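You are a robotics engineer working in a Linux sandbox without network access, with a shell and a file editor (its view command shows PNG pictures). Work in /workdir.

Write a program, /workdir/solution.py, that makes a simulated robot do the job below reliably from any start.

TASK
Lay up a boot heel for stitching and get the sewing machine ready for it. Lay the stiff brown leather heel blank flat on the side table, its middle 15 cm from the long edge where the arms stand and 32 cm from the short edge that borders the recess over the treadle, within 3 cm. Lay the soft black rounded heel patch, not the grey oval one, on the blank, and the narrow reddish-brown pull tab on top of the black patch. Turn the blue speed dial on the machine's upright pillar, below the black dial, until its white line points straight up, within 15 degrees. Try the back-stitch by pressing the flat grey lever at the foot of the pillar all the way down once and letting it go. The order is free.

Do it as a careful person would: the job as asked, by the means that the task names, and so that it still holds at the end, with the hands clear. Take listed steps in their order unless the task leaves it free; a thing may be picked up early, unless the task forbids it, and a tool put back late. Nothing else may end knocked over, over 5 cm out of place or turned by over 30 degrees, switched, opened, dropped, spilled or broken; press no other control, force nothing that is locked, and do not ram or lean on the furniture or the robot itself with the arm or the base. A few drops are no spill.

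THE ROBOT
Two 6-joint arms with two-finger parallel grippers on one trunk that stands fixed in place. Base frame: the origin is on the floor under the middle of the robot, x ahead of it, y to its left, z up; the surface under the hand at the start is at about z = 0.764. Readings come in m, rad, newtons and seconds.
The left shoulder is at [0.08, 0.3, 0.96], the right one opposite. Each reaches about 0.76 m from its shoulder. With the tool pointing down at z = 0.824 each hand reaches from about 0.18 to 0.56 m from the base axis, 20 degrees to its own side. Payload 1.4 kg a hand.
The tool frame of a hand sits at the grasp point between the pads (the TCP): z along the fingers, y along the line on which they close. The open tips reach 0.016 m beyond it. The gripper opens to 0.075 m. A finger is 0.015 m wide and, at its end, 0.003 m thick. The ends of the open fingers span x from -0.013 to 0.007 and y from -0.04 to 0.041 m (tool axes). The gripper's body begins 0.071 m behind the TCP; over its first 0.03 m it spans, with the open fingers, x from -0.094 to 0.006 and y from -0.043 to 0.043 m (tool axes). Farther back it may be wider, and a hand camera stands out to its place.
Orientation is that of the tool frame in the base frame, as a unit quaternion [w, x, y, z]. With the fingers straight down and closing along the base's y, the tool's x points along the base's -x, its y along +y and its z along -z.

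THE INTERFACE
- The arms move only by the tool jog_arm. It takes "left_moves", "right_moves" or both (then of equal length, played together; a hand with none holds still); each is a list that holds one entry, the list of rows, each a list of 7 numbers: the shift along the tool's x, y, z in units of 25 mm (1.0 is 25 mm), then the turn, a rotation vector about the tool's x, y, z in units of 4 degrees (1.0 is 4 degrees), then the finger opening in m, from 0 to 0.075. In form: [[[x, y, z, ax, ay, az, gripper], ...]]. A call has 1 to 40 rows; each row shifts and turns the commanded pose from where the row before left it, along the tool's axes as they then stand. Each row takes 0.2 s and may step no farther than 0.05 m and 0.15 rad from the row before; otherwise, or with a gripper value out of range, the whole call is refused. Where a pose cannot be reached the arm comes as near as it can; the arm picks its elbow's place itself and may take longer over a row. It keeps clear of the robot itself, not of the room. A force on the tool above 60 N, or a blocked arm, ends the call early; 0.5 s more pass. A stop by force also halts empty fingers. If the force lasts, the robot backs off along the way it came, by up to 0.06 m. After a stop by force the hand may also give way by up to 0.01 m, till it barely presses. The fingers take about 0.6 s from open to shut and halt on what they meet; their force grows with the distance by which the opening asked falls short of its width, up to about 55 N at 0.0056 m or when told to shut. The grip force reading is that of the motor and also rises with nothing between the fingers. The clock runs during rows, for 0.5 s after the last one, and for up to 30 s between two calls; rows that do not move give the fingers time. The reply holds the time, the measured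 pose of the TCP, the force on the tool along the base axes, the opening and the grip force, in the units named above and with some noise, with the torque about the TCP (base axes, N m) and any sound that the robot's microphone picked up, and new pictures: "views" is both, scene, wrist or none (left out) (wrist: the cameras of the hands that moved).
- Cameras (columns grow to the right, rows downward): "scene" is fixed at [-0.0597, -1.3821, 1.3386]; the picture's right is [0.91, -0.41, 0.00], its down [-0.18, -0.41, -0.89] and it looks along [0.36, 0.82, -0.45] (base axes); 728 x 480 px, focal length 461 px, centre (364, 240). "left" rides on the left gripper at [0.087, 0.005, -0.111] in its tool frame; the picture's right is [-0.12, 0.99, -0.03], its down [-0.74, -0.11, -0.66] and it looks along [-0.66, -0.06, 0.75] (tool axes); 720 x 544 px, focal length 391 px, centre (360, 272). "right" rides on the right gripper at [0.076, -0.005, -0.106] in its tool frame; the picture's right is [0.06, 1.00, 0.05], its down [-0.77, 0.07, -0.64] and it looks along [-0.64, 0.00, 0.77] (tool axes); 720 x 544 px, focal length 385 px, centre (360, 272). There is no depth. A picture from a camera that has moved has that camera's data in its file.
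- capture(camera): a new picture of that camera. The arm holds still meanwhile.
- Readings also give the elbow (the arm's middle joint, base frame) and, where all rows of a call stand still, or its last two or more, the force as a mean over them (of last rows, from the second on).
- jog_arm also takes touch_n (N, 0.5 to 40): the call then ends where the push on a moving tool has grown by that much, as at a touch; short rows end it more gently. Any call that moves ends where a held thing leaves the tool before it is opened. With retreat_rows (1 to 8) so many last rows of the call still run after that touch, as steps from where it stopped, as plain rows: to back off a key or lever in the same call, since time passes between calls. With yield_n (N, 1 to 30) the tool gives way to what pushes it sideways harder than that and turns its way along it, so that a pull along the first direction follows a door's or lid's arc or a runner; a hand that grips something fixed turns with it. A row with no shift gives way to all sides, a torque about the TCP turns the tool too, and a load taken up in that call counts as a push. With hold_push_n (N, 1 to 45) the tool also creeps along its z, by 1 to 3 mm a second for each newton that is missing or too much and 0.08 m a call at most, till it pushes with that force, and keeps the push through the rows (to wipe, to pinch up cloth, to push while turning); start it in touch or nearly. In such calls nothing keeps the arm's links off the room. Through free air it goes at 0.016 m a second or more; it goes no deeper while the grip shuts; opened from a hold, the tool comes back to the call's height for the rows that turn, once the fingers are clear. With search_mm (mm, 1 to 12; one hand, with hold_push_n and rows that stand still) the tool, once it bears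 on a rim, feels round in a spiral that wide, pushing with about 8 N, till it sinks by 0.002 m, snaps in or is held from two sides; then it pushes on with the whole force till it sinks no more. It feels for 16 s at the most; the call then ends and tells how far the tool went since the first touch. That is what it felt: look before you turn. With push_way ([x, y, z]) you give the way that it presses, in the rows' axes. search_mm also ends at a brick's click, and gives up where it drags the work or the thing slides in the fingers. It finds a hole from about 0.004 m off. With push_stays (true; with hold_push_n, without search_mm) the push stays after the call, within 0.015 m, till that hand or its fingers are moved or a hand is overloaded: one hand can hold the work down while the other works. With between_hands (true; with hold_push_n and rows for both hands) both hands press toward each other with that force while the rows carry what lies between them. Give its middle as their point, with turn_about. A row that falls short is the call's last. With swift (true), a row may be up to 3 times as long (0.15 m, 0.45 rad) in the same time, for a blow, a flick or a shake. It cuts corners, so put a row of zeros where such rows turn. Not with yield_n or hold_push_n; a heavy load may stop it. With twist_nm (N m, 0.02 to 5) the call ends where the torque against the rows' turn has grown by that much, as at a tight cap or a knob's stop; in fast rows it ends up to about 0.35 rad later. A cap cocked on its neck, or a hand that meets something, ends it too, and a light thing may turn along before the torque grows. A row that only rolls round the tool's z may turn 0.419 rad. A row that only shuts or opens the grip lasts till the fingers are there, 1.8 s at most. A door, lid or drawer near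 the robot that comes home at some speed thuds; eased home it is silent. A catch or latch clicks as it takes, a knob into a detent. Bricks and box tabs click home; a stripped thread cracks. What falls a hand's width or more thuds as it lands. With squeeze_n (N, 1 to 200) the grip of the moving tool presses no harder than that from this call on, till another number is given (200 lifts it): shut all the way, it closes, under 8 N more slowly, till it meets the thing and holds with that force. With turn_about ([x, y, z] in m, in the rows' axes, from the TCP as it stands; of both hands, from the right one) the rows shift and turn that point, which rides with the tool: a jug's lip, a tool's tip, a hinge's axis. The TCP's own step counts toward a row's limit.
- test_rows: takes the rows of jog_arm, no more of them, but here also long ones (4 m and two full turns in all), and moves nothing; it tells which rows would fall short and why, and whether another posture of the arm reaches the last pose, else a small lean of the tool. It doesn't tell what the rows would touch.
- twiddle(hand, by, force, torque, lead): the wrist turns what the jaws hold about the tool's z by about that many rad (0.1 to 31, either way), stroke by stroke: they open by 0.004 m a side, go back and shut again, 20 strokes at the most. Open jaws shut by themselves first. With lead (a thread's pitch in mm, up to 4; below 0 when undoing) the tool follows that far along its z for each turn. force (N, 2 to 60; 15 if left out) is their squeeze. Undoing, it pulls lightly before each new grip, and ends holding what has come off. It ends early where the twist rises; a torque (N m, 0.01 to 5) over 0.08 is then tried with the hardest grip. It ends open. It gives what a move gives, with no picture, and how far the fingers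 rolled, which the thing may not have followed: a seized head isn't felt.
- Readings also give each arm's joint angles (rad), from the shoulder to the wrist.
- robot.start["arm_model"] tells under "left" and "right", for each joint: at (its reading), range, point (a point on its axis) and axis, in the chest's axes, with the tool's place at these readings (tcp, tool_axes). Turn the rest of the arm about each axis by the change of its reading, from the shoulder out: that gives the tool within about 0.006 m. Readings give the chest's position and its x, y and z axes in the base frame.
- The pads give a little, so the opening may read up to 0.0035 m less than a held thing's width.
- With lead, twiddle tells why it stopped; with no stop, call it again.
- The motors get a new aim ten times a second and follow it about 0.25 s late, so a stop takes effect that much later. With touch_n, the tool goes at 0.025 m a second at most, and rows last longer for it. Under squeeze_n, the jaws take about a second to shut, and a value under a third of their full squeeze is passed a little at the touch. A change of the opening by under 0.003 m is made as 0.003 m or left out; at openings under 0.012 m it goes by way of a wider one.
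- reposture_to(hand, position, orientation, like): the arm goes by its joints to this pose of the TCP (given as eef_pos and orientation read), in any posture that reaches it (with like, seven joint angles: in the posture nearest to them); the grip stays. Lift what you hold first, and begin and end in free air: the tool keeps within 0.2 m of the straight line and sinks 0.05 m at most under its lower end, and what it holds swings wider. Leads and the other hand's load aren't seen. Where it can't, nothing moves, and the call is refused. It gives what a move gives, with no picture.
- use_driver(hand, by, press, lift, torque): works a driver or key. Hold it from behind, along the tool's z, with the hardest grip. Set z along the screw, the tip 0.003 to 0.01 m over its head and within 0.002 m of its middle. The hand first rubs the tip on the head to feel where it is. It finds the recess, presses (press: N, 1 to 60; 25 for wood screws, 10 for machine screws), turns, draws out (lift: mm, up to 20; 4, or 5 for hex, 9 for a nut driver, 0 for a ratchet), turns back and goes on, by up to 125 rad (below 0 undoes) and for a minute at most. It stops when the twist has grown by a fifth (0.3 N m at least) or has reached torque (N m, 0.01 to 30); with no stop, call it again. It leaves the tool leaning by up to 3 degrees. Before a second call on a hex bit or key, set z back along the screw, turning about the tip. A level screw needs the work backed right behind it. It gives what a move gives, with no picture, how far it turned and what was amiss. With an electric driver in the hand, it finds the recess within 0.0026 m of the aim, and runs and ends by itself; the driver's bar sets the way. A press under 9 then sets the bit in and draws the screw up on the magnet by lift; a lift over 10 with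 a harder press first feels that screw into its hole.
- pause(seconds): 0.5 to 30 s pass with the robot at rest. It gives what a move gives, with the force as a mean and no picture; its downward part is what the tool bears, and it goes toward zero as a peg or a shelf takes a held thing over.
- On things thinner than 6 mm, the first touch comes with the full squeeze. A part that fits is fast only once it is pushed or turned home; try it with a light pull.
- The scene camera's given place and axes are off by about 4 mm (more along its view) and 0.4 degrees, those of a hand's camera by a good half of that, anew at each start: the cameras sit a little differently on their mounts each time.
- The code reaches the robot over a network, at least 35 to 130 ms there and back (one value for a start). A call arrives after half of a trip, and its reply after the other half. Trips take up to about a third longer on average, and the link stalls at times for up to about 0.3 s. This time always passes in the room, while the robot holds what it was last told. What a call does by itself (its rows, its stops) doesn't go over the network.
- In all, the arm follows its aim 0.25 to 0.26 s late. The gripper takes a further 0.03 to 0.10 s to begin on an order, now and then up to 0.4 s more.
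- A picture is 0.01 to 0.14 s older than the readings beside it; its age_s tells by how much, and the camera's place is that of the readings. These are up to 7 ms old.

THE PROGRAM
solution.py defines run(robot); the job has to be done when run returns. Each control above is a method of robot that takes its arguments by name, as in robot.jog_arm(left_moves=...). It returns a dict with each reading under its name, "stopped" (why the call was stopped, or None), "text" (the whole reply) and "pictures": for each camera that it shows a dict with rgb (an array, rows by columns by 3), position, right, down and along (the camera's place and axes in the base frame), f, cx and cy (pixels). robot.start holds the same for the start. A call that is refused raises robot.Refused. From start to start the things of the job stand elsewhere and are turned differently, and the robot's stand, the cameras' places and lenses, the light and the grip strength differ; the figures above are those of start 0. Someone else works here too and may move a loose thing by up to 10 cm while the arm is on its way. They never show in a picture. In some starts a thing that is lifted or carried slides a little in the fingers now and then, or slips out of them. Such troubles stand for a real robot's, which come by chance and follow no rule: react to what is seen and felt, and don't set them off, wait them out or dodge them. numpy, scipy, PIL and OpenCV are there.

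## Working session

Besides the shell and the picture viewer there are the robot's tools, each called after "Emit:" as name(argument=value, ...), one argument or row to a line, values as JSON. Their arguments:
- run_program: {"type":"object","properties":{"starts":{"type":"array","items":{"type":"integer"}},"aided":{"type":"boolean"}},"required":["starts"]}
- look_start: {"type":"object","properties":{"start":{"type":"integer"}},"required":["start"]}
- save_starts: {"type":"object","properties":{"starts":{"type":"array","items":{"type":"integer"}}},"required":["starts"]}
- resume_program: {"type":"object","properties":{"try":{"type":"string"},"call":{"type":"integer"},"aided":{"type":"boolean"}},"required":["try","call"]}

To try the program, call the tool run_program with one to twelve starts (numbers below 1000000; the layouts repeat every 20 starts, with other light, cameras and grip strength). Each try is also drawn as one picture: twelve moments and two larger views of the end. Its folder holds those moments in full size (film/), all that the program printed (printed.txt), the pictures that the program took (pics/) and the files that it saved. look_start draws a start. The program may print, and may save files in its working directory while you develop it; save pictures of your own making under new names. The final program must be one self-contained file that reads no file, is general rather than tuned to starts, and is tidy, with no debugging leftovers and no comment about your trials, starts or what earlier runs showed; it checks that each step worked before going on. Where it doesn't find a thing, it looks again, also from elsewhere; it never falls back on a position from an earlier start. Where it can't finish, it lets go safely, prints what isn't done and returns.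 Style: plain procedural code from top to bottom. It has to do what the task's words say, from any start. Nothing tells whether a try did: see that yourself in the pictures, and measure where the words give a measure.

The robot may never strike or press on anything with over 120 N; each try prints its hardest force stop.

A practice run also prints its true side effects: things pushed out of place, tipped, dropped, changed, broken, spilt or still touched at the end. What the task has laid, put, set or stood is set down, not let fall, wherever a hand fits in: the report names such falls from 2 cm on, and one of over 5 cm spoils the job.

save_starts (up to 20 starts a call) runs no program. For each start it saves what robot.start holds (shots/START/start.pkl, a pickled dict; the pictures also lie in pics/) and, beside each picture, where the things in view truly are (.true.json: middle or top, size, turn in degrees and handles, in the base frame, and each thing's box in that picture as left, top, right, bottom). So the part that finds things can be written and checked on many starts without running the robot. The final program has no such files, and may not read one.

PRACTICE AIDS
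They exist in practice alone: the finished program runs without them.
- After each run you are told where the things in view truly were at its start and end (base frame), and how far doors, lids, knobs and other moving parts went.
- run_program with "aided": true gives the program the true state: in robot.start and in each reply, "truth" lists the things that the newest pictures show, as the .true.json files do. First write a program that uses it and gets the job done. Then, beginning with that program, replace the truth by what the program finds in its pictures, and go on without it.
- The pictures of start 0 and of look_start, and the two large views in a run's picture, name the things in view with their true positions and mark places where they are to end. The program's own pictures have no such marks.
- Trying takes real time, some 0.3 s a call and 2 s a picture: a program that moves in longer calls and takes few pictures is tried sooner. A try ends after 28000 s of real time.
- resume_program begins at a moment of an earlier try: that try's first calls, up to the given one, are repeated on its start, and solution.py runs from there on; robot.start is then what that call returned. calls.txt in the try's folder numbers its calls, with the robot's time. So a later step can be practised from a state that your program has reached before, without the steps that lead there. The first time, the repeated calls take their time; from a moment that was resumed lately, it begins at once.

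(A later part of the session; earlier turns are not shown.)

```bash
cd /workdir; cat > /tmp/a.py <<'E'
import json,glob,pickle
for s in range(20):
    d={}
    for c in ['scene','left','right']:
        for t in json.load(open(f'shots/{s}/pics/000_{c}.true.json'))['things']:
            d.setdefault(t['name'],t)
    print('---',s, [k for k in d if 'dial' in k])
    for k in d:
        if any(w in k for w in ['lever','blank','patch','tab','dial']):
            t=d[k]
            print('  ',k,{a:b for a,b in t.items() if a not in('name','box','corners','lies_open','moves','tilt')})
st=pickle.load(open('shots/0/start.pkl','rb'))
for k,v in st.items():
    if k!='pictures': print(k,v)
print({k:{a:(b if a!='rgb' else b.shape) for a,b in v.items()} for k,v in st['pictures'].items()})
E
python3 /tmp/a.py
```

```text
--- 0 []
   reverse lever {'centre': [0.587, 0.161, 0.841], 'handles': [[0.58, 0.234, 0.846]], 'axis': [-1.0, 0.07, 0.0], 'pivot': [0.606, 0.093, 0.842], 'now': -0.0, 'shut_open': [0.0, 14.0]}
   flat heel counter blank {'centre': [0.298, 0.041, 0.766], 'size': [0.115, 0.065, 0.004], 'yaw': -4.0, 'foot_top_z': [0.764, 0.768]}
   front of the side table {'top': [0.26, -0.59, 0.764], 'size': [0.84, 0.23], 'yaw': -94.0}
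   black heel patch {'centre': [0.503, -0.065, 0.765], 'top_z': 0.765, 'own_corners': [[0.462, -0.033, 0.765], [0.458, -0.092, 0.765], [0.545, -0.09, 0.765], [0.548, -0.047, 0.765]]}
   brown pull tab {'centre': [0.498, -0.276, 0.765], 'top_z': 0.765, 'own_corners': [[0.437, -0.258, 0.765], [0.435, -0.285, 0.765], [0.56, -0.293, 0.765], [0.561, -0.267, 0.765]]}
   grey toe patch {'centre': [0.244, -0.468, 0.765], 'top_z': 0.765, 'own_corners': [[0.201, -0.436, 0.765], [0.202, -0.502, 0.765], [0.287, -0.49, 0.765], [0.286, -0.445, 0.765]]}
--- 1 ['speed dial', 'stitch length dial']
   speed dial {'centre': [0.624, 0.196, 0.942], 'handles': [[0.621, 0.195, 0.942]], 'axis': [0.99, 0.1, 0.0], 'pivot': [0.634, 0.197, 0.942], 'now': 55.0, 'shut_open': [-60.0, 60.0]}
   reverse lever {'centre': [0.584, 0.248, 0.844], 'handles': [[0.565, 0.319, 0.849]], 'axis': [-0.99, -0.1, 0.0], 'pivot': [0.615, 0.185, 0.845], 'now': -0.0, 'shut_open': [0.0, 14.0]}
   flat heel counter blank {'centre': [0.418, -0.077, 0.769], 'size': [0.115, 0.065, 0.004], 'yaw': 6.0, 'foot_top_z': [0.767, 0.771]}
   front of the side table {'top': [0.392, -0.547, 0.767], 'size': [0.84, 0.23], 'yaw': -84.0}
   black heel patch {'centre': [0.541, 0.011, 0.768], 'top_z': 0.768, 'own_corners': [[0.494, 0.036, 0.768], [0.501, -0.023, 0.768], [0.586, -0.006, 0.768], [0.581, 0.037, 0.768]]}
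   brown pull tab {'centre': [0.572, -0.197, 0.768], 'top_z': 0.768, 'own_corners': [[0.508, -0.19, 0.768], [0.511, -0.217, 0.768], [0.635, -0.204, 0.768], [0.633, -0.177, 0.768]]}
   grey toe patch {'centre': [0.355, -0.43, 0.768], 'top_z': 0.768, 'own_corners': [[0.306, -0.405, 0.768], [0.319, -0.471, 0.768], [0.401, -0.444, 0.768], [0.392, -0.4, 0.768]]}
   stitch length dial {'centre': [0.62, 0.225, 1.027], 'handles': [[0.618, 0.225, 1.027]], 'axis': [0.99, 0.1, 0.0], 'pivot': [0.631, 0.226, 1.027], 'now': 0.0, 'shut_open': [-60.0, 60.0]}
--- 2 ['speed dial', 'stitch length dial']
   speed dial {'centre': [0.609, 0.238, 0.944], 'handles': [[0.606, 0.238, 0.944]], 'axis': [0.99, 0.11, 0.0], 'pivot': [0.619, 0.239, 0.944], 'now': 55.0, 'shut_open': [-60.0, 60.0]}
   reverse lever {'centre': [0.569, 0.291, 0.845], 'handles': [[0.549, 0.362, 0.851]], 'axis': [-0.99, -0.11, 0.0], 'pivot': [0.6, 0.227, 0.846], 'now': -0.0, 'shut_open': [0.0, 14.0]}
   flat heel counter blank {'centre': [0.366, -0.071, 0.77], 'size': [0.115, 0.065, 0.004], 'yaw': 6.0, 'foot_top_z': [0.768, 0.772]}
   front of the side table {'top': [0.379, -0.505, 0.768], 'size': [0.84, 0.23], 'yaw': -84.0}
   black heel patch {'centre': [0.526, 0.053, 0.769], 'top_z': 0.769, 'own_corners': [[0.48, 0.078, 0.769], [0.486, 0.019, 0.769], [0.571, 0.036, 0.769], [0.567, 0.079, 0.769]]}
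   brown pull tab {'centre': [0.558, -0.155, 0.769], 'top_z': 0.769, 'own_corners': [[0.494, -0.148, 0.769], [0.497, -0.175, 0.769], [0.622, -0.161, 0.769], [0.619, -0.135, 0.769]]}
   grey toe patch {'centre': [0.342, -0.389, 0.769], 'top_z': 0.769, 'own_corners': [[0.293, -0.364, 0.769], [0.306, -0.43, 0.769], [0.388, -0.403, 0.769], [0.379, -0.359, 0.769]]}
   stitch length dial {'centre': [0.605, 0.268, 1.028], 'handles': [[0.603, 0.267, 1.028]], 'axis': [0.99, 0.11, 0.0], 'pivot': [0.616, 0.269, 1.028], 'now': 0.0, 'shut_open': [-60.0, 60.0]}
--- 3 ['speed dial', 'stitch length dial']
   speed dial {'centre': [0.658, 0.115, 0.931], 'handles': [[0.655, 0.116, 0.931]], 'axis': [1.0, -0.08, 0.0], 'pivot': [0.668, 0.115, 0.931], 'now': 55.0, 'shut_open': [-60.0, 60.0]}
   reverse lever {'centre': [0.628, 0.175, 0.832], 'handles': [[0.622, 0.248, 0.838]], 'axis': [-1.0, 0.08, 0.0], 'pivot': [0.647, 0.106, 0.834], 'now': -0.0, 'shut_open': [0.0, 14.0]}
   flat heel counter blank {'centre': [0.251, -0.101, 0.757], 'size': [0.115, 0.065, 0.004], 'yaw': -5.0, 'foot_top_z': [0.755, 0.759]}
   black heel patch {'centre': [0.542, -0.051, 0.756], 'top_z': 0.756, 'own_corners': [[0.501, -0.018, 0.756], [0.497, -0.077, 0.756], [0.584, -0.076, 0.756], [0.587, -0.033, 0.756]]}
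   brown pull tab {'centre': [0.536, -0.261, 0.756], 'top_z': 0.756, 'own_corners': [[0.474, -0.243, 0.756], [0.472, -0.27, 0.756], [0.597, -0.28, 0.756], [0.599, -0.253, 0.756]]}
   grey toe patch {'centre': [0.28, -0.452, 0.756], 'top_z': 0.756, 'own_corners': [[0.237, -0.419, 0.756], [0.237, -0.485, 0.756], [0.323, -0.474, 0.756], [0.322, -0.429, 0.756]]}
   stitch length dial {'centre': [0.659, 0.145, 1.016], 'handles': [[0.657, 0.146, 1.016]], 'axis': [1.0, -0.08, 0.0], 'pivot': [0.67, 0.144, 1.016], 'now': 0.0, 'shut_open': [-60.0, 60.0]}
--- 4 ['speed dial', 'stitch length dial']
   speed dial {'centre': [0.584, 0.178, 0.938], 'handles': [[0.581, 0.178, 0.938]], 'axis': [1.0, 0.01, 0.0], 'pivot': [0.594, 0.178, 0.938], 'now': 55.0, 'shut_open': [-60.0, 60.0]}
   reverse lever {'centre': [0.549, 0.234, 0.84], 'handles': [[0.536, 0.307, 0.845]], 'axis': [-1.0, -0.01, 0.0], 'pivot': [0.574, 0.167, 0.841], 'now': -0.0, 'shut_open': [0.0, 14.0]}
   flat heel counter blank {'centre': [0.441, 0.075, 0.765], 'size': [0.115, 0.065, 0.004], 'yaw': 0.0, 'foot_top_z': [0.763, 0.767]}
   front of the side table {'top': [0.281, -0.539, 0.763], 'size': [0.84, 0.23], 'yaw': -90.0}
   black heel patch {'centre': [0.483, 0.002, 0.764], 'top_z': 0.764, 'own_corners': [[0.439, 0.031, 0.764], [0.44, -0.028, 0.764], [0.526, -0.02, 0.764], [0.526, 0.024, 0.764]]}
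   brown pull tab {'centre': [0.494, -0.208, 0.764], 'top_z': 0.764, 'own_corners': [[0.432, -0.195, 0.764], [0.432, -0.222, 0.764], [0.557, -0.221, 0.764], [0.557, -0.194, 0.764]]}
   grey toe patch {'centre': [0.256, -0.42, 0.764], 'top_z': 0.764, 'own_corners': [[0.21, -0.391, 0.764], [0.216, -0.457, 0.764], [0.3, -0.438, 0.764], [0.296, -0.393, 0.764]]}
   stitch length dial {'centre': [0.583, 0.208, 1.023], 'handles': [[0.58, 0.208, 1.023]], 'axis': [1.0, 0.01, 0.0], 'pivot': [0.593, 0.208, 1.023], 'now': 0.0, 'shut_open': [-60.0, 60.0]}
--- 5 ['speed dial', 'stitch length dial']
   speed dial {'centre': [0.641, 0.188, 0.938], 'handles': [[0.638, 0.187, 0.938]], 'axis': [1.0, 0.06, 0.0], 'pivot': [0.651, 0.188, 0.938], 'now': 55.0, 'shut_open': [-60.0, 60.0]}
   reverse lever {'centre': [0.603, 0.242, 0.84], 'handles': [[0.587, 0.314, 0.845]], 'axis': [-1.0, -0.06, 0.0], 'pivot': [0.632, 0.177, 0.841], 'now': -0.0, 'shut_open': [0.0, 14.0]}
   flat heel counter blank {'centre': [0.419, 0.01, 0.765], 'size': [0.115, 0.065, 0.004], 'yaw': 3.0, 'foot_top_z': [0.763, 0.767]}
   front of the side table {'top': [0.378, -0.545, 0.763], 'size': [0.84, 0.23], 'yaw': -87.0}
   black heel patch {'centre': [0.55, 0.007, 0.764], 'top_z': 0.764, 'own_corners': [[0.505, 0.034, 0.764], [0.508, -0.025, 0.764], [0.594, -0.012, 0.764], [0.592, 0.031, 0.764]]}
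   brown pull tab {'centre': [0.572, -0.202, 0.764], 'top_z': 0.764, 'own_corners': [[0.509, -0.193, 0.764], [0.511, -0.219, 0.764], [0.636, -0.212, 0.764], [0.634, -0.185, 0.764]]}
   grey toe patch {'centre': [0.345, -0.426, 0.764], 'top_z': 0.764, 'own_corners': [[0.298, -0.4, 0.764], [0.308, -0.465, 0.764], [0.391, -0.442, 0.764], [0.384, -0.398, 0.764]]}
   stitch length dial {'centre': [0.639, 0.217, 1.023], 'handles': [[0.636, 0.217, 1.023]], 'axis': [1.0, 0.06, 0.0], 'pivot': [0.649, 0.218, 1.023], 'now': 0.0, 'shut_open': [-60.0, 60.0]}
--- 6 ['speed dial', 'stitch length dial']
   speed dial {'centre': [0.582, 0.164, 0.943], 'handles': [[0.579, 0.165, 0.943]], 'axis': [1.0, -0.02, 0.0], 'pivot': [0.592, 0.164, 0.943], 'now': 55.0, 'shut_open': [-60.0, 60.0]}
   reverse lever {'centre': [0.549, 0.222, 0.845], 'handles': [[0.539, 0.295, 0.85]], 'axis': [-1.0, 0.02, 0.0], 'pivot': [0.572, 0.155, 0.846], 'now': -0.0, 'shut_open': [0.0, 14.0]}
   flat heel counter blank {'centre': [0.251, 0.089, 0.77], 'size': [0.115, 0.065, 0.004], 'yaw': -1.0, 'foot_top_z': [0.768, 0.772]}
   front of the side table {'top': [0.258, -0.543, 0.768], 'size': [0.84, 0.23], 'yaw': -91.0}
   black heel patch {'centre': [0.476, -0.008, 0.769], 'top_z': 0.769, 'own_corners': [[0.433, 0.023, 0.769], [0.432, -0.037, 0.769], [0.519, -0.031, 0.769], [0.52, 0.013, 0.769]]}
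   brown pull tab {'centre': [0.481, -0.218, 0.769], 'top_z': 0.769, 'own_corners': [[0.419, -0.203, 0.769], [0.418, -0.23, 0.769], [0.543, -0.233, 0.769], [0.544, -0.206, 0.769]]}
   grey toe patch {'centre': [0.236, -0.422, 0.769], 'top_z': 0.769, 'own_corners': [[0.191, -0.392, 0.769], [0.195, -0.458, 0.769], [0.28, -0.442, 0.769], [0.277, -0.397, 0.769]]}
   stitch length dial {'centre': [0.582, 0.194, 1.028], 'handles': [[0.58, 0.195, 1.028]], 'axis': [1.0, -0.02, 0.0], 'pivot': [0.593, 0.194, 1.028], 'now': 0.0, 'shut_open': [-60.0, 60.0]}
--- 7 ['speed dial', 'stitch length dial']
   speed dial {'centre': [0.617, 0.201, 0.926], 'handles': [[0.614, 0.201, 0.926]], 'axis': [1.0, 0.02, 0.0], 'pivot': [0.627, 0.201, 0.926], 'now': 55.0, 'shut_open': [-60.0, 60.0]}
   reverse lever {'centre': [0.581, 0.257, 0.828], 'handles': [[0.568, 0.33, 0.833]], 'axis': [-1.0, -0.02, 0.0], 'pivot': [0.607, 0.191, 0.829], 'now': -0.0, 'shut_open': [0.0, 14.0]}
   flat heel counter blank {'centre': [0.269, -0.035, 0.753], 'size': [0.115, 0.065, 0.004], 'yaw': 1.0, 'foot_top_z': [0.751, 0.755]}
   front of the side table {'top': [0.321, -0.518, 0.751], 'size': [0.84, 0.23], 'yaw': -89.0}
   black heel patch {'centre': [0.517, 0.025, 0.752], 'top_z': 0.752, 'own_corners': [[0.474, 0.054, 0.752], [0.474, -0.006, 0.752], [0.561, 0.004, 0.752], [0.56, 0.047, 0.752]]}
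   brown pull tab {'centre': [0.531, -0.185, 0.752], 'top_z': 0.752, 'own_corners': [[0.468, -0.173, 0.752], [0.468, -0.2, 0.752], [0.593, -0.198, 0.752], [0.593, -0.171, 0.752]]}
   grey toe patch {'centre': [0.294, -0.399, 0.752], 'top_z': 0.752, 'own_corners': [[0.248, -0.37, 0.752], [0.255, -0.436, 0.752], [0.339, -0.417, 0.752], [0.334, -0.372, 0.752]]}
   stitch length dial {'centre': [0.615, 0.231, 1.011], 'handles': [[0.613, 0.231, 1.011]], 'axis': [1.0, 0.02, 0.0], 'pivot': [0.626, 0.231, 1.011], 'now': 0.0, 'shut_open': [-60.0, 60.0]}
--- 8 ['speed dial', 'stitch length dial']
   speed dial {'centre': [0.628, 0.073, 0.929], 'handles': [[0.625, 0.073, 0.929]], 'axis': [1.0, -0.09, 0.0], 'pivot': [0.638, 0.072, 0.929], 'now': 55.0, 'shut_open': [-60.0, 60.0]}
   reverse lever {'centre': [0.599, 0.132, 0.831], 'handles': [[0.593, 0.206, 0.836]], 'axis': [-1.0, 0.09, 0.0], 'pivot': [0.617, 0.064, 0.832], 'now': -0.0, 'shut_open': [0.0, 14.0]}
   flat heel counter blank {'centre': [0.309, 0.034, 0.756], 'size': [0.115, 0.065, 0.004], 'yaw': -5.0, 'foot_top_z': [0.754, 0.758]}
   front of the side table {'top': [0.261, -0.613, 0.754], 'size': [0.84, 0.23], 'yaw': -95.0}
   black heel patch {'centre': [0.512, -0.093, 0.755], 'top_z': 0.755, 'own_corners': [[0.471, -0.059, 0.755], [0.466, -0.119, 0.755], [0.553, -0.118, 0.755], [0.557, -0.075, 0.755]]}
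   brown pull tab {'centre': [0.504, -0.303, 0.755], 'top_z': 0.755, 'own_corners': [[0.443, -0.284, 0.755], [0.44, -0.311, 0.755], [0.565, -0.322, 0.755], [0.567, -0.295, 0.755]]}
   grey toe patch {'centre': [0.247, -0.492, 0.755], 'top_z': 0.755, 'own_corners': [[0.204, -0.458, 0.755], [0.204, -0.525, 0.755], [0.289, -0.514, 0.755], [0.289, -0.469, 0.755]]}
   stitch length dial {'centre': [0.63, 0.103, 1.014], 'handles': [[0.628, 0.103, 1.014]], 'axis': [1.0, -0.09, 0.0], 'pivot': [0.641, 0.102, 1.014], 'now': 0.0, 'shut_open': [-60.0, 60.0]}
--- 9 ['speed dial']
   speed dial {'centre': [0.609, 0.199, 0.932], 'handles': [[0.606, 0.199, 0.932]], 'axis': [1.0, 0.08, 0.0], 'pivot': [0.619, 0.2, 0.932], 'now': 55.0, 'shut_open': [-60.0, 60.0]}
   reverse lever {'centre': [0.57, 0.253, 0.834], 'handles': [[0.553, 0.325, 0.839]], 'axis': [-1.0, -0.08, 0.0], 'pivot': [0.6, 0.189, 0.835], 'now': -0.0, 'shut_open': [0.0, 14.0]}
   flat heel counter blank {'centre': [0.253, -0.086, 0.759], 'size': [0.115, 0.065, 0.004], 'yaw': 4.0, 'foot_top_z': [0.757, 0.761]}
   front of the side table {'top': [0.357, -0.537, 0.757], 'size': [0.84, 0.23], 'yaw': -86.0}
   black heel patch {'centre': [0.521, 0.017, 0.758], 'top_z': 0.758, 'own_corners': [[0.475, 0.043, 0.758], [0.48, -0.016, 0.758], [0.565, -0.001, 0.758], [0.562, 0.042, 0.758]]}
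   brown pull tab {'centre': [0.546, -0.192, 0.758], 'top_z': 0.758, 'own_corners': [[0.483, -0.183, 0.758], [0.485, -0.21, 0.758], [0.61, -0.2, 0.758], [0.608, -0.173, 0.758]]}
   grey toe patch {'centre': [0.323, -0.419, 0.758], 'top_z': 0.758, 'own_corners': [[0.276, -0.393, 0.758], [0.286, -0.459, 0.758], [0.369, -0.434, 0.758], [0.361, -0.39, 0.758]]}
--- 10 ['speed dial', 'stitch length dial']
   speed dial {'centre': [0.655, 0.074, 0.943], 'handles': [[0.651, 0.074, 0.943]], 'axis': [1.0, -0.04, 0.0], 'pivot': [0.664, 0.073, 0.943], 'now': 55.0, 'shut_open': [-60.0, 60.0]}
   reverse lever {'centre': [0.622, 0.132, 0.845], 'handles': [[0.613, 0.205, 0.85]], 'axis': [-1.0, 0.04, 0.0], 'pivot': [0.644, 0.064, 0.846], 'now': -0.0, 'shut_open': [0.0, 14.0]}
   flat heel counter blank {'centre': [0.377, 0.002, 0.77], 'size': [0.115, 0.065, 0.004], 'yaw': -2.0, 'foot_top_z': [0.768, 0.772]}
   front of the side table {'top': [0.32, -0.629, 0.768], 'size': [0.84, 0.23], 'yaw': -92.0}
   black heel patch {'centre': [0.546, -0.097, 0.769], 'top_z': 0.769, 'own_corners': [[0.503, -0.066, 0.769], [0.501, -0.125, 0.769], [0.588, -0.121, 0.769], [0.59, -0.077, 0.769]]}
   brown pull tab {'centre': [0.547, -0.307, 0.769], 'top_z': 0.769, 'own_corners': [[0.486, -0.292, 0.769], [0.484, -0.318, 0.769], [0.609, -0.323, 0.769], [0.61, -0.296, 0.769]]}
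   grey toe patch {'centre': [0.3, -0.508, 0.769], 'top_z': 0.769, 'own_corners': [[0.255, -0.477, 0.769], [0.259, -0.543, 0.769], [0.343, -0.528, 0.769], [0.341, -0.483, 0.769]]}
   stitch length dial {'centre': [0.655, 0.104, 1.028], 'handles': [[0.652, 0.104, 1.028]], 'axis': [1.0, -0.04, 0.0], 'pivot': [0.665, 0.103, 1.028], 'now': 0.0, 'shut_open': [-60.0, 60.0]}
--- 11 ['speed dial', 'stitch length dial']
   speed dial {'centre': [0.64, 0.156, 0.934], 'handles': [[0.636, 0.156, 0.934]], 'axis': [1.0, 0.04, 0.0], 'pivot': [0.649, 0.157, 0.934], 'now': 55.0, 'shut_open': [-60.0, 60.0]}
   reverse lever {'centre': [0.603, 0.211, 0.836], 'handles': [[0.588, 0.284, 0.841]], 'axis': [-1.0, -0.04, 0.0], 'pivot': [0.63, 0.146, 0.837], 'now': -0.0, 'shut_open': [0.0, 14.0]}
   flat heel counter blank {'centre': [0.378, -0.133, 0.761], 'size': [0.115, 0.065, 0.004], 'yaw': 2.0, 'foot_top_z': [0.759, 0.763]}
   front of the side table {'top': [0.363, -0.571, 0.759], 'size': [0.84, 0.23], 'yaw': -88.0}
< truncated 154 characters >587, 0.001, 0.76]]}
   brown pull tab {'centre': [0.564, -0.232, 0.76], 'top_z': 0.76, 'own_corners': [[0.501, -0.221, 0.76], [0.502, -0.248, 0.76], [0.627, -0.243, 0.76], [0.625, -0.216, 0.76]]}
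   grey toe patch {'centre': [0.333, -0.452, 0.76], 'top_z': 0.76, 'own_corners': [[0.286, -0.425, 0.76], [0.295, -0.491, 0.76], [0.378, -0.469, 0.76], [0.372, -0.424, 0.76]]}
   stitch length dial {'centre': [0.637, 0.186, 1.019], 'handles': [[0.635, 0.186, 1.019]], 'axis': [1.0, 0.04, 0.0], 'pivot': [0.648, 0.187, 1.019], 'now': 0.0, 'shut_open': [-60.0, 60.0]}
--- 12 ['speed dial', 'stitch length dial']
   speed dial {'centre': [0.611, 0.092, 0.942], 'handles': [[0.608, 0.092, 0.942]], 'axis': [1.0, -0.01, 0.0], 'pivot': [0.621, 0.092, 0.942], 'now': 55.0, 'shut_open': [-60.0, 60.0]}
   reverse lever {'centre': [0.577, 0.149, 0.844], 'handles': [[0.566, 0.221, 0.849]], 'axis': [-1.0, 0.01, 0.0], 'pivot': [0.601, 0.082, 0.845], 'now': -0.0, 'shut_open': [0.0, 14.0]}
   flat heel counter blank {'centre': [0.324, -0.189, 0.769], 'size': [0.115, 0.065, 0.004], 'yaw': 0.0, 'foot_top_z': [0.767, 0.771]}
   black heel patch {'centre': [0.508, -0.083, 0.768], 'top_z': 0.768, 'own_corners': [[0.465, -0.053, 0.768], [0.464, -0.112, 0.768], [0.551, -0.105, 0.768], [0.551, -0.061, 0.768]]}
   brown pull tab {'centre': [0.517, -0.293, 0.768], 'top_z': 0.768, 'own_corners': [[0.454, -0.279, 0.768], [0.454, -0.306, 0.768], [0.579, -0.307, 0.768], [0.579, -0.28, 0.768]]}
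   grey toe patch {'centre': [0.275, -0.501, 0.768], 'top_z': 0.768, 'own_corners': [[0.23, -0.471, 0.768], [0.235, -0.538, 0.768], [0.32, -0.52, 0.768], [0.316, -0.475, 0.768]]}
   stitch length dial {'centre': [0.611, 0.122, 1.027], 'handles': [[0.608, 0.122, 1.027]], 'axis': [1.0, -0.01, 0.0], 'pivot': [0.621, 0.122, 1.027], 'now': 0.0, 'shut_open': [-60.0, 60.0]}
--- 13 ['speed dial', 'stitch length dial']
   speed dial {'centre': [0.62, 0.045, 0.931], 'handles': [[0.617, 0.045, 0.931]], 'axis': [1.0, -0.1, 0.0], 'pivot': [0.629, 0.044, 0.931], 'now': 55.0, 'shut_open': [-60.0, 60.0]}
   reverse lever {'centre': [0.591, 0.105, 0.833], 'handles': [[0.586, 0.178, 0.838]], 'axis': [-1.0, 0.1, 0.0], 'pivot': [0.609, 0.036, 0.834], 'now': -0.0, 'shut_open': [0.0, 14.0]}
   flat heel counter blank {'centre': [0.225, -0.084, 0.758], 'size': [0.115, 0.065, 0.004], 'yaw': -6.0, 'foot_top_z': [0.756, 0.76]}
   front of the side table {'top': [0.243, -0.636, 0.756], 'size': [0.84, 0.23], 'yaw': -96.0}
   black heel patch {'centre': [0.501, -0.119, 0.757], 'top_z': 0.757, 'own_corners': [[0.46, -0.085, 0.757], [0.455, -0.144, 0.757], [0.541, -0.145, 0.757], [0.546, -0.102, 0.757]]}
   brown pull tab {'centre': [0.49, -0.329, 0.757], 'top_z': 0.757, 'own_corners': [[0.429, -0.309, 0.757], [0.426, -0.336, 0.757], [0.55, -0.349, 0.757], [0.553, -0.322, 0.757]]}
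   grey toe patch {'centre': [0.23, -0.514, 0.757], 'top_z': 0.757, 'own_corners': [[0.188, -0.48, 0.757], [0.187, -0.547, 0.757], [0.272, -0.537, 0.757], [0.273, -0.492, 0.757]]}
   stitch length dial {'centre': [0.622, 0.075, 1.016], 'handles': [[0.62, 0.075, 1.016]], 'axis': [1.0, -0.1, 0.0], 'pivot': [0.632, 0.074, 1.016], 'now': 0.0, 'shut_open': [-60.0, 60.0]}
--- 14 ['speed dial', 'stitch length dial']
   speed dial {'centre': [0.648, 0.179, 0.93], 'handles': [[0.645, 0.179, 0.93]], 'axis': [1.0, 0.02, 0.0], 'pivot': [0.658, 0.179, 0.93], 'now': 55.0, 'shut_open': [-60.0, 60.0]}
   reverse lever {'centre': [0.613, 0.235, 0.832], 'handles': [[0.599, 0.307, 0.837]], 'axis': [-1.0, -0.02, 0.0], 'pivot': [0.638, 0.169, 0.833], 'now': -0.0, 'shut_open': [0.0, 14.0]}
   flat heel counter blank {'centre': [0.267, -0.047, 0.757], 'size': [0.115, 0.065, 0.004], 'yaw': 1.0, 'foot_top_z': [0.755, 0.759]}
   front of the side table {'top': [0.354, -0.542, 0.755], 'size': [0.84, 0.23], 'yaw': -89.0}
   black heel patch {'centre': [0.549, 0.002, 0.756], 'top_z': 0.756, 'own_corners': [[0.505, 0.031, 0.756], [0.506, -0.029, 0.756], [0.593, -0.019, 0.756], [0.592, 0.025, 0.756]]}
   brown pull tab {'centre': [0.563, -0.208, 0.756], 'top_z': 0.756, 'own_corners': [[0.5, -0.196, 0.756], [0.501, -0.222, 0.756], [0.626, -0.22, 0.756], [0.625, -0.193, 0.756]]}
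   grey toe patch {'centre': [0.327, -0.422, 0.756], 'top_z': 0.756, 'own_corners': [[0.281, -0.394, 0.756], [0.288, -0.46, 0.756], [0.371, -0.44, 0.756], [0.367, -0.395, 0.756]]}
   stitch length dial {'centre': [0.647, 0.209, 1.015], 'handles': [[0.644, 0.209, 1.015]], 'axis': [1.0, 0.02, 0.0], 'pivot': [0.657, 0.209, 1.015], 'now': 0.0, 'shut_open': [-60.0, 60.0]}
--- 15 ['speed dial', 'stitch length dial']
   speed dial {'centre': [0.587, 0.142, 0.938], 'handles': [[0.584, 0.142, 0.938]], 'axis': [1.0, -0.09, 0.0], 'pivot': [0.597, 0.141, 0.938], 'now': 55.0, 'shut_open': [-60.0, 60.0]}
   reverse lever {'centre': [0.558, 0.201, 0.84], 'handles': [[0.552, 0.275, 0.845]], 'axis': [-1.0, 0.09, 0.0], 'pivot': [0.576, 0.133, 0.841], 'now': -0.0, 'shut_open': [0.0, 14.0]}
   flat heel counter blank {'centre': [0.262, 0.038, 0.765], 'size': [0.115, 0.065, 0.004], 'yaw': -5.0, 'foot_top_z': [0.763, 0.767]}
   front of the side table {'top': [0.218, -0.543, 0.763], 'size': [0.84, 0.23], 'yaw': -95.0}
   black heel patch {'centre': [0.47, -0.023, 0.764], 'top_z': 0.764, 'own_corners': [[0.429, 0.01, 0.764], [0.424, -0.049, 0.764], [0.511, -0.049, 0.764], [0.515, -0.005, 0.764]]}
   brown pull tab {'centre': [0.461, -0.233, 0.764], 'top_z': 0.764, 'own_corners': [[0.4, -0.214, 0.764], [0.398, -0.241, 0.764], [0.522, -0.252, 0.764], [0.524, -0.225, 0.764]]}
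   grey toe patch {'centre': [0.203, -0.421, 0.764], 'top_z': 0.764, 'own_corners': [[0.161, -0.388, 0.764], [0.161, -0.454, 0.764], [0.246, -0.444, 0.764], [0.246, -0.399, 0.764]]}
   stitch length dial {'centre': [0.589, 0.172, 1.023], 'handles': [[0.587, 0.172, 1.023]], 'axis': [1.0, -0.09, 0.0], 'pivot': [0.599, 0.171, 1.023], 'now': 0.0, 'shut_open': [-60.0, 60.0]}
--- 16 ['speed dial', 'stitch length dial']
   speed dial {'centre': [0.596, 0.153, 0.932], 'handles': [[0.593, 0.153, 0.932]], 'axis': [1.0, 0.01, 0.0], 'pivot': [0.606, 0.153, 0.932], 'now': 55.0, 'shut_open': [-60.0, 60.0]}
   reverse lever {'centre': [0.561, 0.209, 0.834], 'handles': [[0.548, 0.282, 0.839]], 'axis': [-1.0, -0.01, 0.0], 'pivot': [0.586, 0.143, 0.835], 'now': -0.0, 'shut_open': [0.0, 14.0]}
   flat heel counter blank {'centre': [0.216, -0.018, 0.759], 'size': [0.115, 0.065, 0.004], 'yaw': 1.0, 'foot_top_z': [0.757, 0.761]}
   front of the side table {'top': [0.297, -0.565, 0.757], 'size': [0.84, 0.23], 'yaw': -89.0}
   black heel patch {'centre': [0.496, -0.023, 0.758], 'top_z': 0.758, 'own_corners': [[0.452, 0.006, 0.758], [0.453, -0.053, 0.758], [0.54, -0.044, 0.758], [0.539, -0.001, 0.758]]}
   brown pull tab {'centre': [0.508, -0.233, 0.758], 'top_z': 0.758, 'own_corners': [[0.446, -0.22, 0.758], [0.446, -0.247, 0.758], [0.571, -0.246, 0.758], [0.571, -0.219, 0.758]]}
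   grey toe patch {'centre': [0.271, -0.446, 0.758], 'top_z': 0.758, 'own_corners': [[0.225, -0.417, 0.758], [0.232, -0.483, 0.758], [0.316, -0.464, 0.758], [0.311, -0.419, 0.758]]}
   stitch length dial {'centre': [0.595, 0.183, 1.017], 'handles': [[0.593, 0.183, 1.017]], 'axis': [1.0, 0.01, 0.0], 'pivot': [0.606, 0.183, 1.017], 'now': 0.0, 'shut_open': [-60.0, 60.0]}
--- 17 ['speed dial']
   speed dial {'centre': [0.573, 0.231, 0.927], 'handles': [[0.57, 0.231, 0.927]], 'axis': [1.0, 0.07, 0.0], 'pivot': [0.583, 0.232, 0.927], 'now': 55.0, 'shut_open': [-60.0, 60.0]}
   reverse lever {'centre': [0.535, 0.286, 0.829], 'handles': [[0.518, 0.357, 0.834]], 'axis': [-1.0, -0.07, 0.0], 'pivot': [0.564, 0.221, 0.83], 'now': -0.0, 'shut_open': [0.0, 14.0]}
   flat heel counter blank {'centre': [0.365, 0.15, 0.754], 'size': [0.115, 0.065, 0.004], 'yaw': 4.0, 'foot_top_z': [0.752, 0.756]}
   front of the side table {'top': [0.314, -0.502, 0.752], 'size': [0.84, 0.23], 'yaw': -86.0}
   black heel patch {'centre': [0.483, 0.05, 0.753], 'top_z': 0.753, 'own_corners': [[0.438, 0.077, 0.753], [0.442, 0.018, 0.753], [0.528, 0.031, 0.753], [0.525, 0.075, 0.753]]}
   brown pull tab {'centre': [0.507, -0.159, 0.753], 'top_z': 0.753, 'own_corners': [[0.444, -0.15, 0.753], [0.445, -0.176, 0.753], [0.57, -0.168, 0.753], [0.568, -0.141, 0.753]]}
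   grey toe patch {'centre': [0.281, -0.384, 0.753], 'top_z': 0.753, 'own_corners': [[0.234, -0.358, 0.753], [0.244, -0.424, 0.753], [0.327, -0.4, 0.753], [0.32, -0.356, 0.753]]}
--- 18 ['speed dial', 'stitch length dial']
   speed dial {'centre': [0.627, 0.059, 0.934], 'handles': [[0.624, 0.06, 0.934]], 'axis': [1.0, -0.09, 0.0], 'pivot': [0.637, 0.059, 0.934], 'now': 55.0, 'shut_open': [-60.0, 60.0]}
   reverse lever {'centre': [0.597, 0.119, 0.836], 'handles': [[0.592, 0.193, 0.841]], 'axis': [-1.0, 0.09, 0.0], 'pivot': [0.616, 0.05, 0.837], 'now': -0.0, 'shut_open': [0.0, 14.0]}
   flat heel counter blank {'centre': [0.262, -0.078, 0.761], 'size': [0.115, 0.065, 0.004], 'yaw': -5.0, 'foot_top_z': [0.759, 0.763]}
   front of the side table {'top': [0.257, -0.625, 0.759], 'size': [0.84, 0.23], 'yaw': -95.0}
   black heel patch {'centre': [0.509, -0.106, 0.76], 'top_z': 0.76, 'own_corners': [[0.469, -0.072, 0.76], [0.464, -0.131, 0.76], [0.551, -0.131, 0.76], [0.554, -0.088, 0.76]]}
   brown pull tab {'centre': [0.501, -0.316, 0.76], 'top_z': 0.76, 'own_corners': [[0.439, -0.297, 0.76], [0.437, -0.324, 0.76], [0.562, -0.335, 0.76], [0.564, -0.308, 0.76]]}
   grey toe patch {'centre': [0.243, -0.503, 0.76], 'top_z': 0.76, 'own_corners': [[0.2, -0.47, 0.76], [0.2, -0.537, 0.76], [0.285, -0.526, 0.76], [0.285, -0.481, 0.76]]}
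   stitch length dial {'centre': [0.629, 0.089, 1.019], 'handles': [[0.626, 0.09, 1.019]], 'axis': [1.0, -0.09, 0.0], 'pivot': [0.639, 0.088, 1.019], 'now': 0.0, 'shut_open': [-60.0, 60.0]}
--- 19 ['speed dial', 'stitch length dial']
   speed dial {'centre': [0.663, 0.073, 0.935], 'handles': [[0.66, 0.073, 0.935]], 'axis': [1.0, -0.04, 0.0], 'pivot': [0.673, 0.073, 0.935], 'now': 55.0, 'shut_open': [-60.0, 60.0]}
   reverse lever {'centre': [0.631, 0.131, 0.837], 'handles': [[0.622, 0.204, 0.842]], 'axis': [-1.0, 0.04, 0.0], 'pivot': [0.653, 0.064, 0.838], 'now': -0.0, 'shut_open': [0.0, 14.0]}
   flat heel counter blank {'centre': [0.357, -0.042, 0.762], 'size': [0.115, 0.065, 0.004], 'yaw': -2.0, 'foot_top_z': [0.76, 0.764]}
   front of the side table {'top': [0.328, -0.629, 0.76], 'size': [0.84, 0.23], 'yaw': -92.0}
   black heel patch {'centre': [0.554, -0.098, 0.761], 'top_z': 0.761, 'own_corners': [[0.512, -0.066, 0.761], [0.51, -0.126, 0.761], [0.597, -0.121, 0.761], [0.598, -0.078, 0.761]]}
   brown pull tab {'centre': [0.556, -0.308, 0.761], 'top_z': 0.761, 'own_corners': [[0.494, -0.292, 0.761], [0.493, -0.319, 0.761], [0.618, -0.324, 0.761], [0.619, -0.297, 0.761]]}
   grey toe patch {'centre': [0.308, -0.508, 0.761], 'top_z': 0.761, 'own_corners': [[0.264, -0.477, 0.761], [0.267, -0.544, 0.761], [0.352, -0.529, 0.761], [0.35, -0.484, 0.761]]}
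   stitch length dial {'centre': [0.663, 0.103, 1.02], 'handles': [[0.661, 0.103, 1.02]], 'axis': [1.0, -0.04, 0.0], 'pivot': [0.674, 0.103, 1.02], 'now': 0.0, 'shut_open': [-60.0, 60.0]}
stopped None
text time: 0.0
left_eef_pos: [0.3985, 0.301, 0.8861]
left_orientation: [0.004, 0.0, 1.0, -0.003]
left_force: [-0.5, 1.0, -0.1]
left_wrist_torque: [0.0, -0.05, 0.03]
left_finger_gap: 0.075
left_grip_force: 0.1
left_joint angles: [-0.005, 0.463, 0.0, 1.627, 1.044, 1.566, -0.005]
left_elbow: [0.198, 0.3008, 1.196]
right_eef_pos: [0.398, -0.3025, 0.8845]
right_orientation: [0.002, 0.001, 1.0, -0.003]
right_force: [-0.1, -0.3, -0.7]
right_wrist_torque: [-0.02, 0.01, -0.01]
right_finger_gap: 0.075
right_grip_force: 0.0
right_joint angles: [-0.003, 0.468, 0.0, 1.628, 1.042, 1.578, -0.003]
right_elbow: [0.1989, -0.2999, 1.1961]
chest position: [-0.0, 0.0002, 0.9601]
chest axes: [[1.0, 0.0, 0.0], [0.0, 1.0, 0.0], [0.0, 0.0, 1.0]]
time 0.0
left_eef_pos [0.3985, 0.301, 0.8861]
left_orientation [0.004, 0.0, 1.0, -0.003]
left_force [-0.5, 1.0, -0.1]
left_wrist_torque [0.0, -0.05, 0.03]
left_finger_gap 0.075
left_grip_force 0.1
left_joint angles [-0.005, 0.463, 0.0, 1.627, 1.044, 1.566, -0.005]
left_elbow [0.198, 0.3008, 1.196]
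right_eef_pos [0.398, -0.3025, 0.8845]
right_orientation [0.002, 0.001, 1.0, -0.003]
right_force [-0.1, -0.3, -0.7]
right_wrist_torque [-0.02, 0.01, -0.01]
right_finger_gap 0.075
right_grip_force 0.0
right_joint angles [-0.003, 0.468, 0.0, 1.628, 1.042, 1.578, -0.003]
right_elbow [0.1989, -0.2999, 1.1961]
chest position [-0.0, 0.0002, 0.9601]
chest axes [[1.0, 0.0, 0.0], [0.0, 1.0, 0.0], [0.0, 0.0, 1.0]]
arm_model {'left': {'at': [-0.00489, 0.46338, 0.0, 1.62647, 1.04336, 1.56486, -0.00541], 'range': [[-2.58309, 3.01942], [-1.53589, 2.05949], [0.0, 0.0], [0.03491, 3.05433], [-1.53589, 1.53589], [0.03491, 3.10669], [-2.05949, 2.05949]], 'point': [[0.06, 0.3, -0.0409], [0.08, 0.3001, 0.0], [0.08, 0.3001, 0.0], [0.198, 0.3006, 0.2362], [0.4405, 0.3018, 0.1667], [0.4806, 0.302, 0.0931], [0.4414, 0.3016, 0.0574]], 'axis': [[0.0, 0.0, -1.0], [-0.0048, 1.0, 0.0], [0.0, 0.0, 0.0], [-0.0048, 1.0, 0.0], [-0.0048, 1.0, 0.0], [1.0, 0.0048, 0.0085], [-0.0085, 0.006, 0.9999]], 'slides': [False, False, False, False, False, False, False], 'tcp': [0.3985, 0.3009, -0.0739], 'tool_axes': [[-1.0, 0.0005, -0.0085], [0.0006, 1.0, -0.006], [0.0085, -0.006, -0.9999]]}, 'right': {'at': [-0.00367, 0.46722, 0.0, 1.62822, 1.04179, 1.5783, -0.00279], 'range': [[-2.58309, 3.01942], [-1.53589, 2.05949], [0.0, 0.0], [0.03491, 3.05433], [-1.53589, 1.53589], [0.03491, 3.10669], [-2.05949, 2.05949]], 'point': [[0.06, -0.3, -0.0409], [0.08, -0.3, 0.0], [0.08, -0.3, 0.0], [0.1989, -0.3005, 0.2357], [0.441, -0.3014, 0.1649], [0.4808, -0.3016, 0.0911], [0.4415, -0.3017, 0.0556]], 'axis': [[0.0, 0.0, 1.0], [0.0037, 1.0, 0.0], [0.0, 0.0, 0.0], [0.0037, 1.0, 0.0], [0.0037, 1.0, 0.0], [-1.0, 0.0037, -0.0044], [0.0044, -0.0075, -1.0]], 'slides': [False, False, False, False, False, False, False], 'tcp': [0.3981, -0.3026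, -0.0755], 'tool_axes': [[-1.0, 0.001, -0.0044], [0.001, 1.0, -0.0075], [0.0044, -0.0075, -1.0]]}}
{'scene': {'position': array([-0.0597, -1.3821,  1.3386]), 'right': array([ 0.9143, -0.405 ,  0.    ]), 'down': array([-0.1818, -0.4103, -0.8936]), 'along': array([ 0.3619,  0.8171, -0.4488]), 'f': 460.8, 'cx': 364.0, 'cy': 240.0, 'age_s': 0.037, 'rgb': (480, 728, 3)}, 'right': {'position': array([ 0.3211, -0.3075,  0.9896]), 'right': array([-0.0555,  0.997 , -0.0532]), 'down': array([0.7643, 0.0766, 0.6403]), 'along': array([ 0.6425, -0.0052, -0.7663]), 'f': 384.7, 'cx': 360.0, 'cy': 272.0, 'age_s': 0.026, 'rgb': (544, 720, 3)}, 'left': {'position': array([0.3126, 0.306 , 0.9955]), 'right': array([0.1229, 0.9921, 0.025 ]), 'down': array([ 0.7335, -0.1077,  0.6711]), 'along': array([ 0.6684, -0.0641, -0.7409]), 'f': 390.9, 'cx': 360.0, 'cy': 272.0, 'age_s': 0.038, 'rgb': (544, 720, 3)}}
```

```bash
cd /workdir; mkdir -p dev; cat > dev/mont.py <<'E'
import sys,cv2,numpy as np
def mont(files,out,cols=2,scale=1.0,crop=None):
    ims=[]
    for f in files:
        im=cv2.imread(f) if isinstance(f,str) else f
        if crop: im=im[crop[1]:crop[3],crop[0]:crop[2]]
        im=cv2.resize(im,None,fx=scale,fy=scale,interpolation=cv2.INTER_AREA if scale<1 else cv2.INTER_CUBIC)
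        if isinstance(f,str): cv2.putText(im,f[-34:],(3,12),0,0.4,(0,0,255),1)
        ims.append(im)
    h=max(i.shape[0] for i in ims);w=max(i.shape[1] for i in ims)
    rows=(len(ims)+cols-1)//cols
    M=np.zeros((rows*h,cols*w,3),np.uint8)
    for k,i in enumerate(ims): M[k//cols*h:k//cols*h+i.shape[0],k%cols*w:k%cols*w+i.shape[1]]=i
    cv2.imwrite(out,M)
if __name__=='__main__':
    mont(sys.argv[4:],sys.argv[1],int(sys.argv[2]),float(sys.argv[3]))
E
python3 dev/mont.py /tmp/m.png 2 1 shots/{1,3,12,17}/pics/000_scene.png; python3 dev/mont.py /tmp/m2.png 2 1 shots/{1,13,15,17}/pics/000_left.png
```

```text
(no output)
```

View /tmp/m.png

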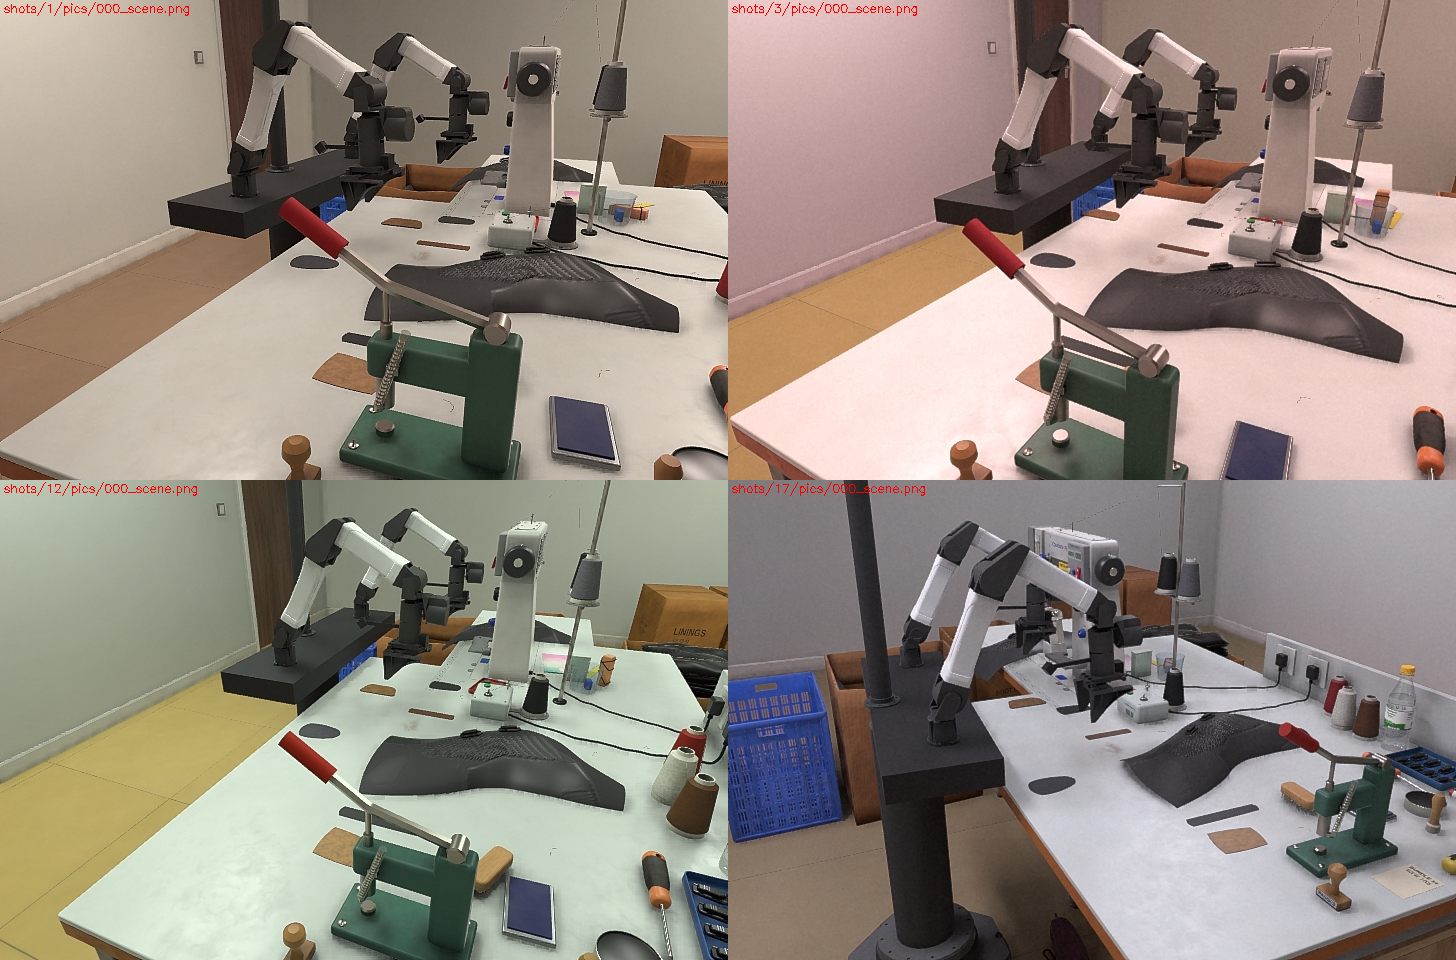

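View /tmp/m2.png

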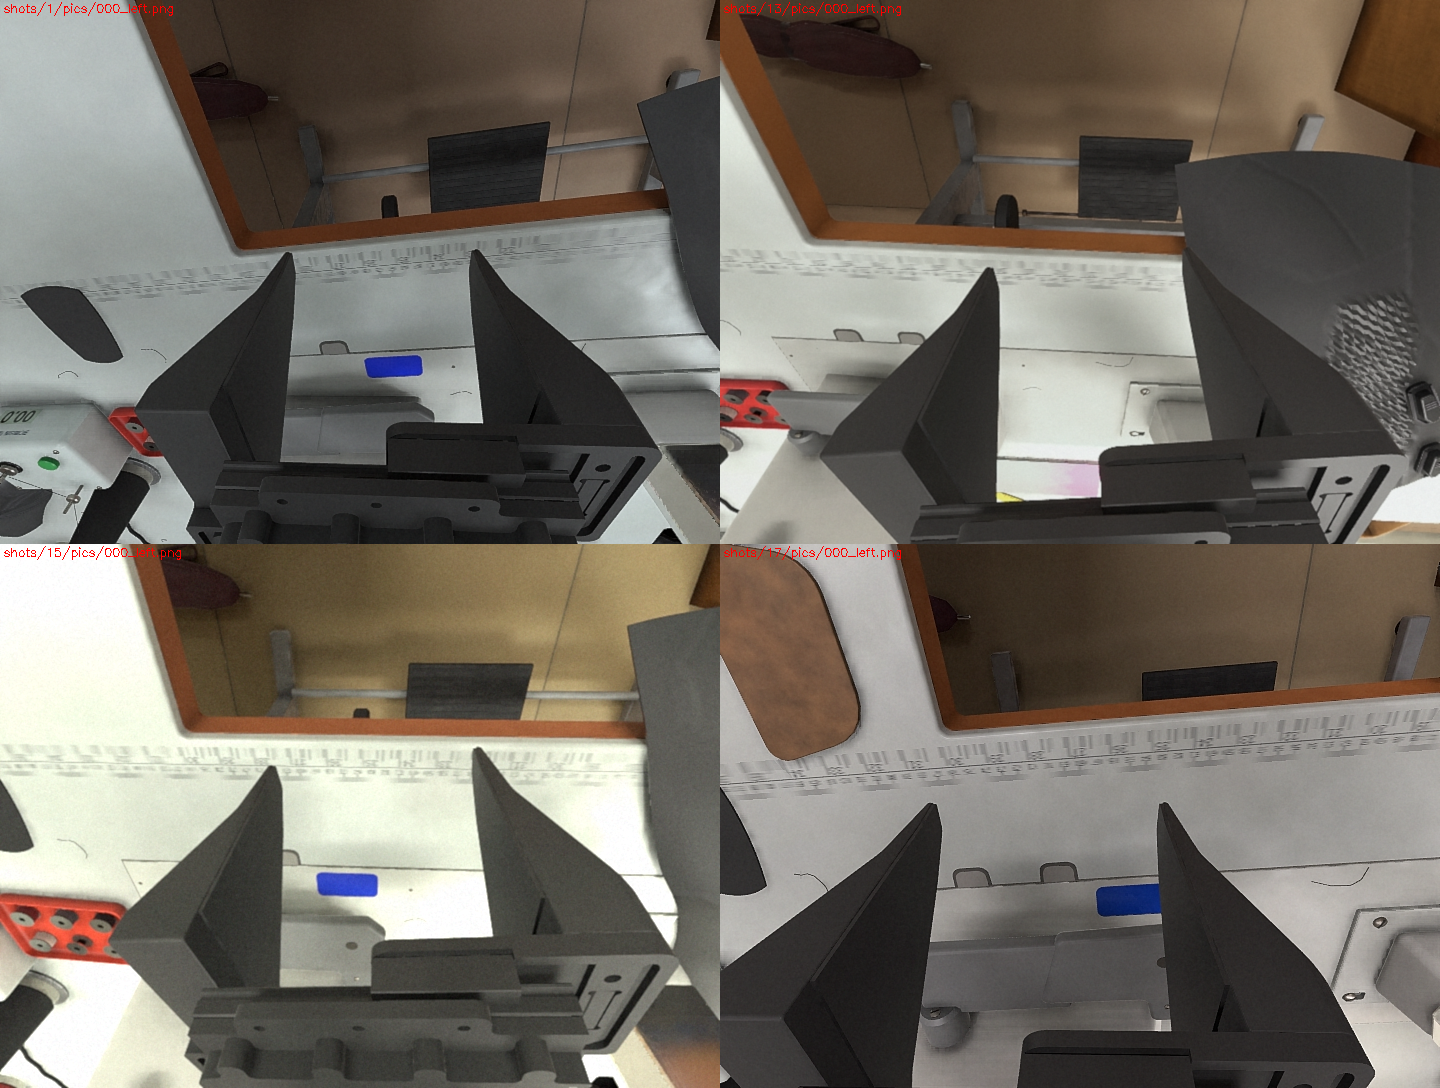

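Emit:
look_start(
  start=1,
)

```text
time: 0.0
left_eef_pos: [0.3962, 0.3027, 0.8852]
left_orientation: [-0.001, 0.0, 1.0, 0.003]
left_force: [-0.5, 0.5, -0.1]
left_wrist_torque: [-0.01, 0.01, 0.0]
left_finger_gap: 0.075
left_grip_force: 0.0
left_joint angles: [-0.005, 0.466, 0.0, 1.627, 1.051, 1.578, -0.003]
left_elbow: [0.1991, 0.3011, 1.1958]
right_eef_pos: [0.3935, -0.2971, 0.8839]
right_orientation: [-0.008, -0.006, 1.0, 0.004]
right_force: [-0.2, 0.5, -0.4]
right_wrist_torque: [0.0, 0.02, 0.0]
right_finger_gap: 0.075
right_grip_force: 0.0
right_joint angles: [0.005, 0.469, 0.0, 1.632, 1.056, 1.562, -0.007]
right_elbow: [0.199, -0.2989, 1.1959]
chest position: [-0.0001, -0.0, 0.9598]
chest axes: [[1.0, 0.0, 0.0], [0.0, 1.0, 0.0], [0.0, 0.0, 1.0]]
pictures: runs/003_start1/pics/000_scene.png, runs/003_start1/pics/000_right.png, runs/003_start1/pics/000_left.png
```

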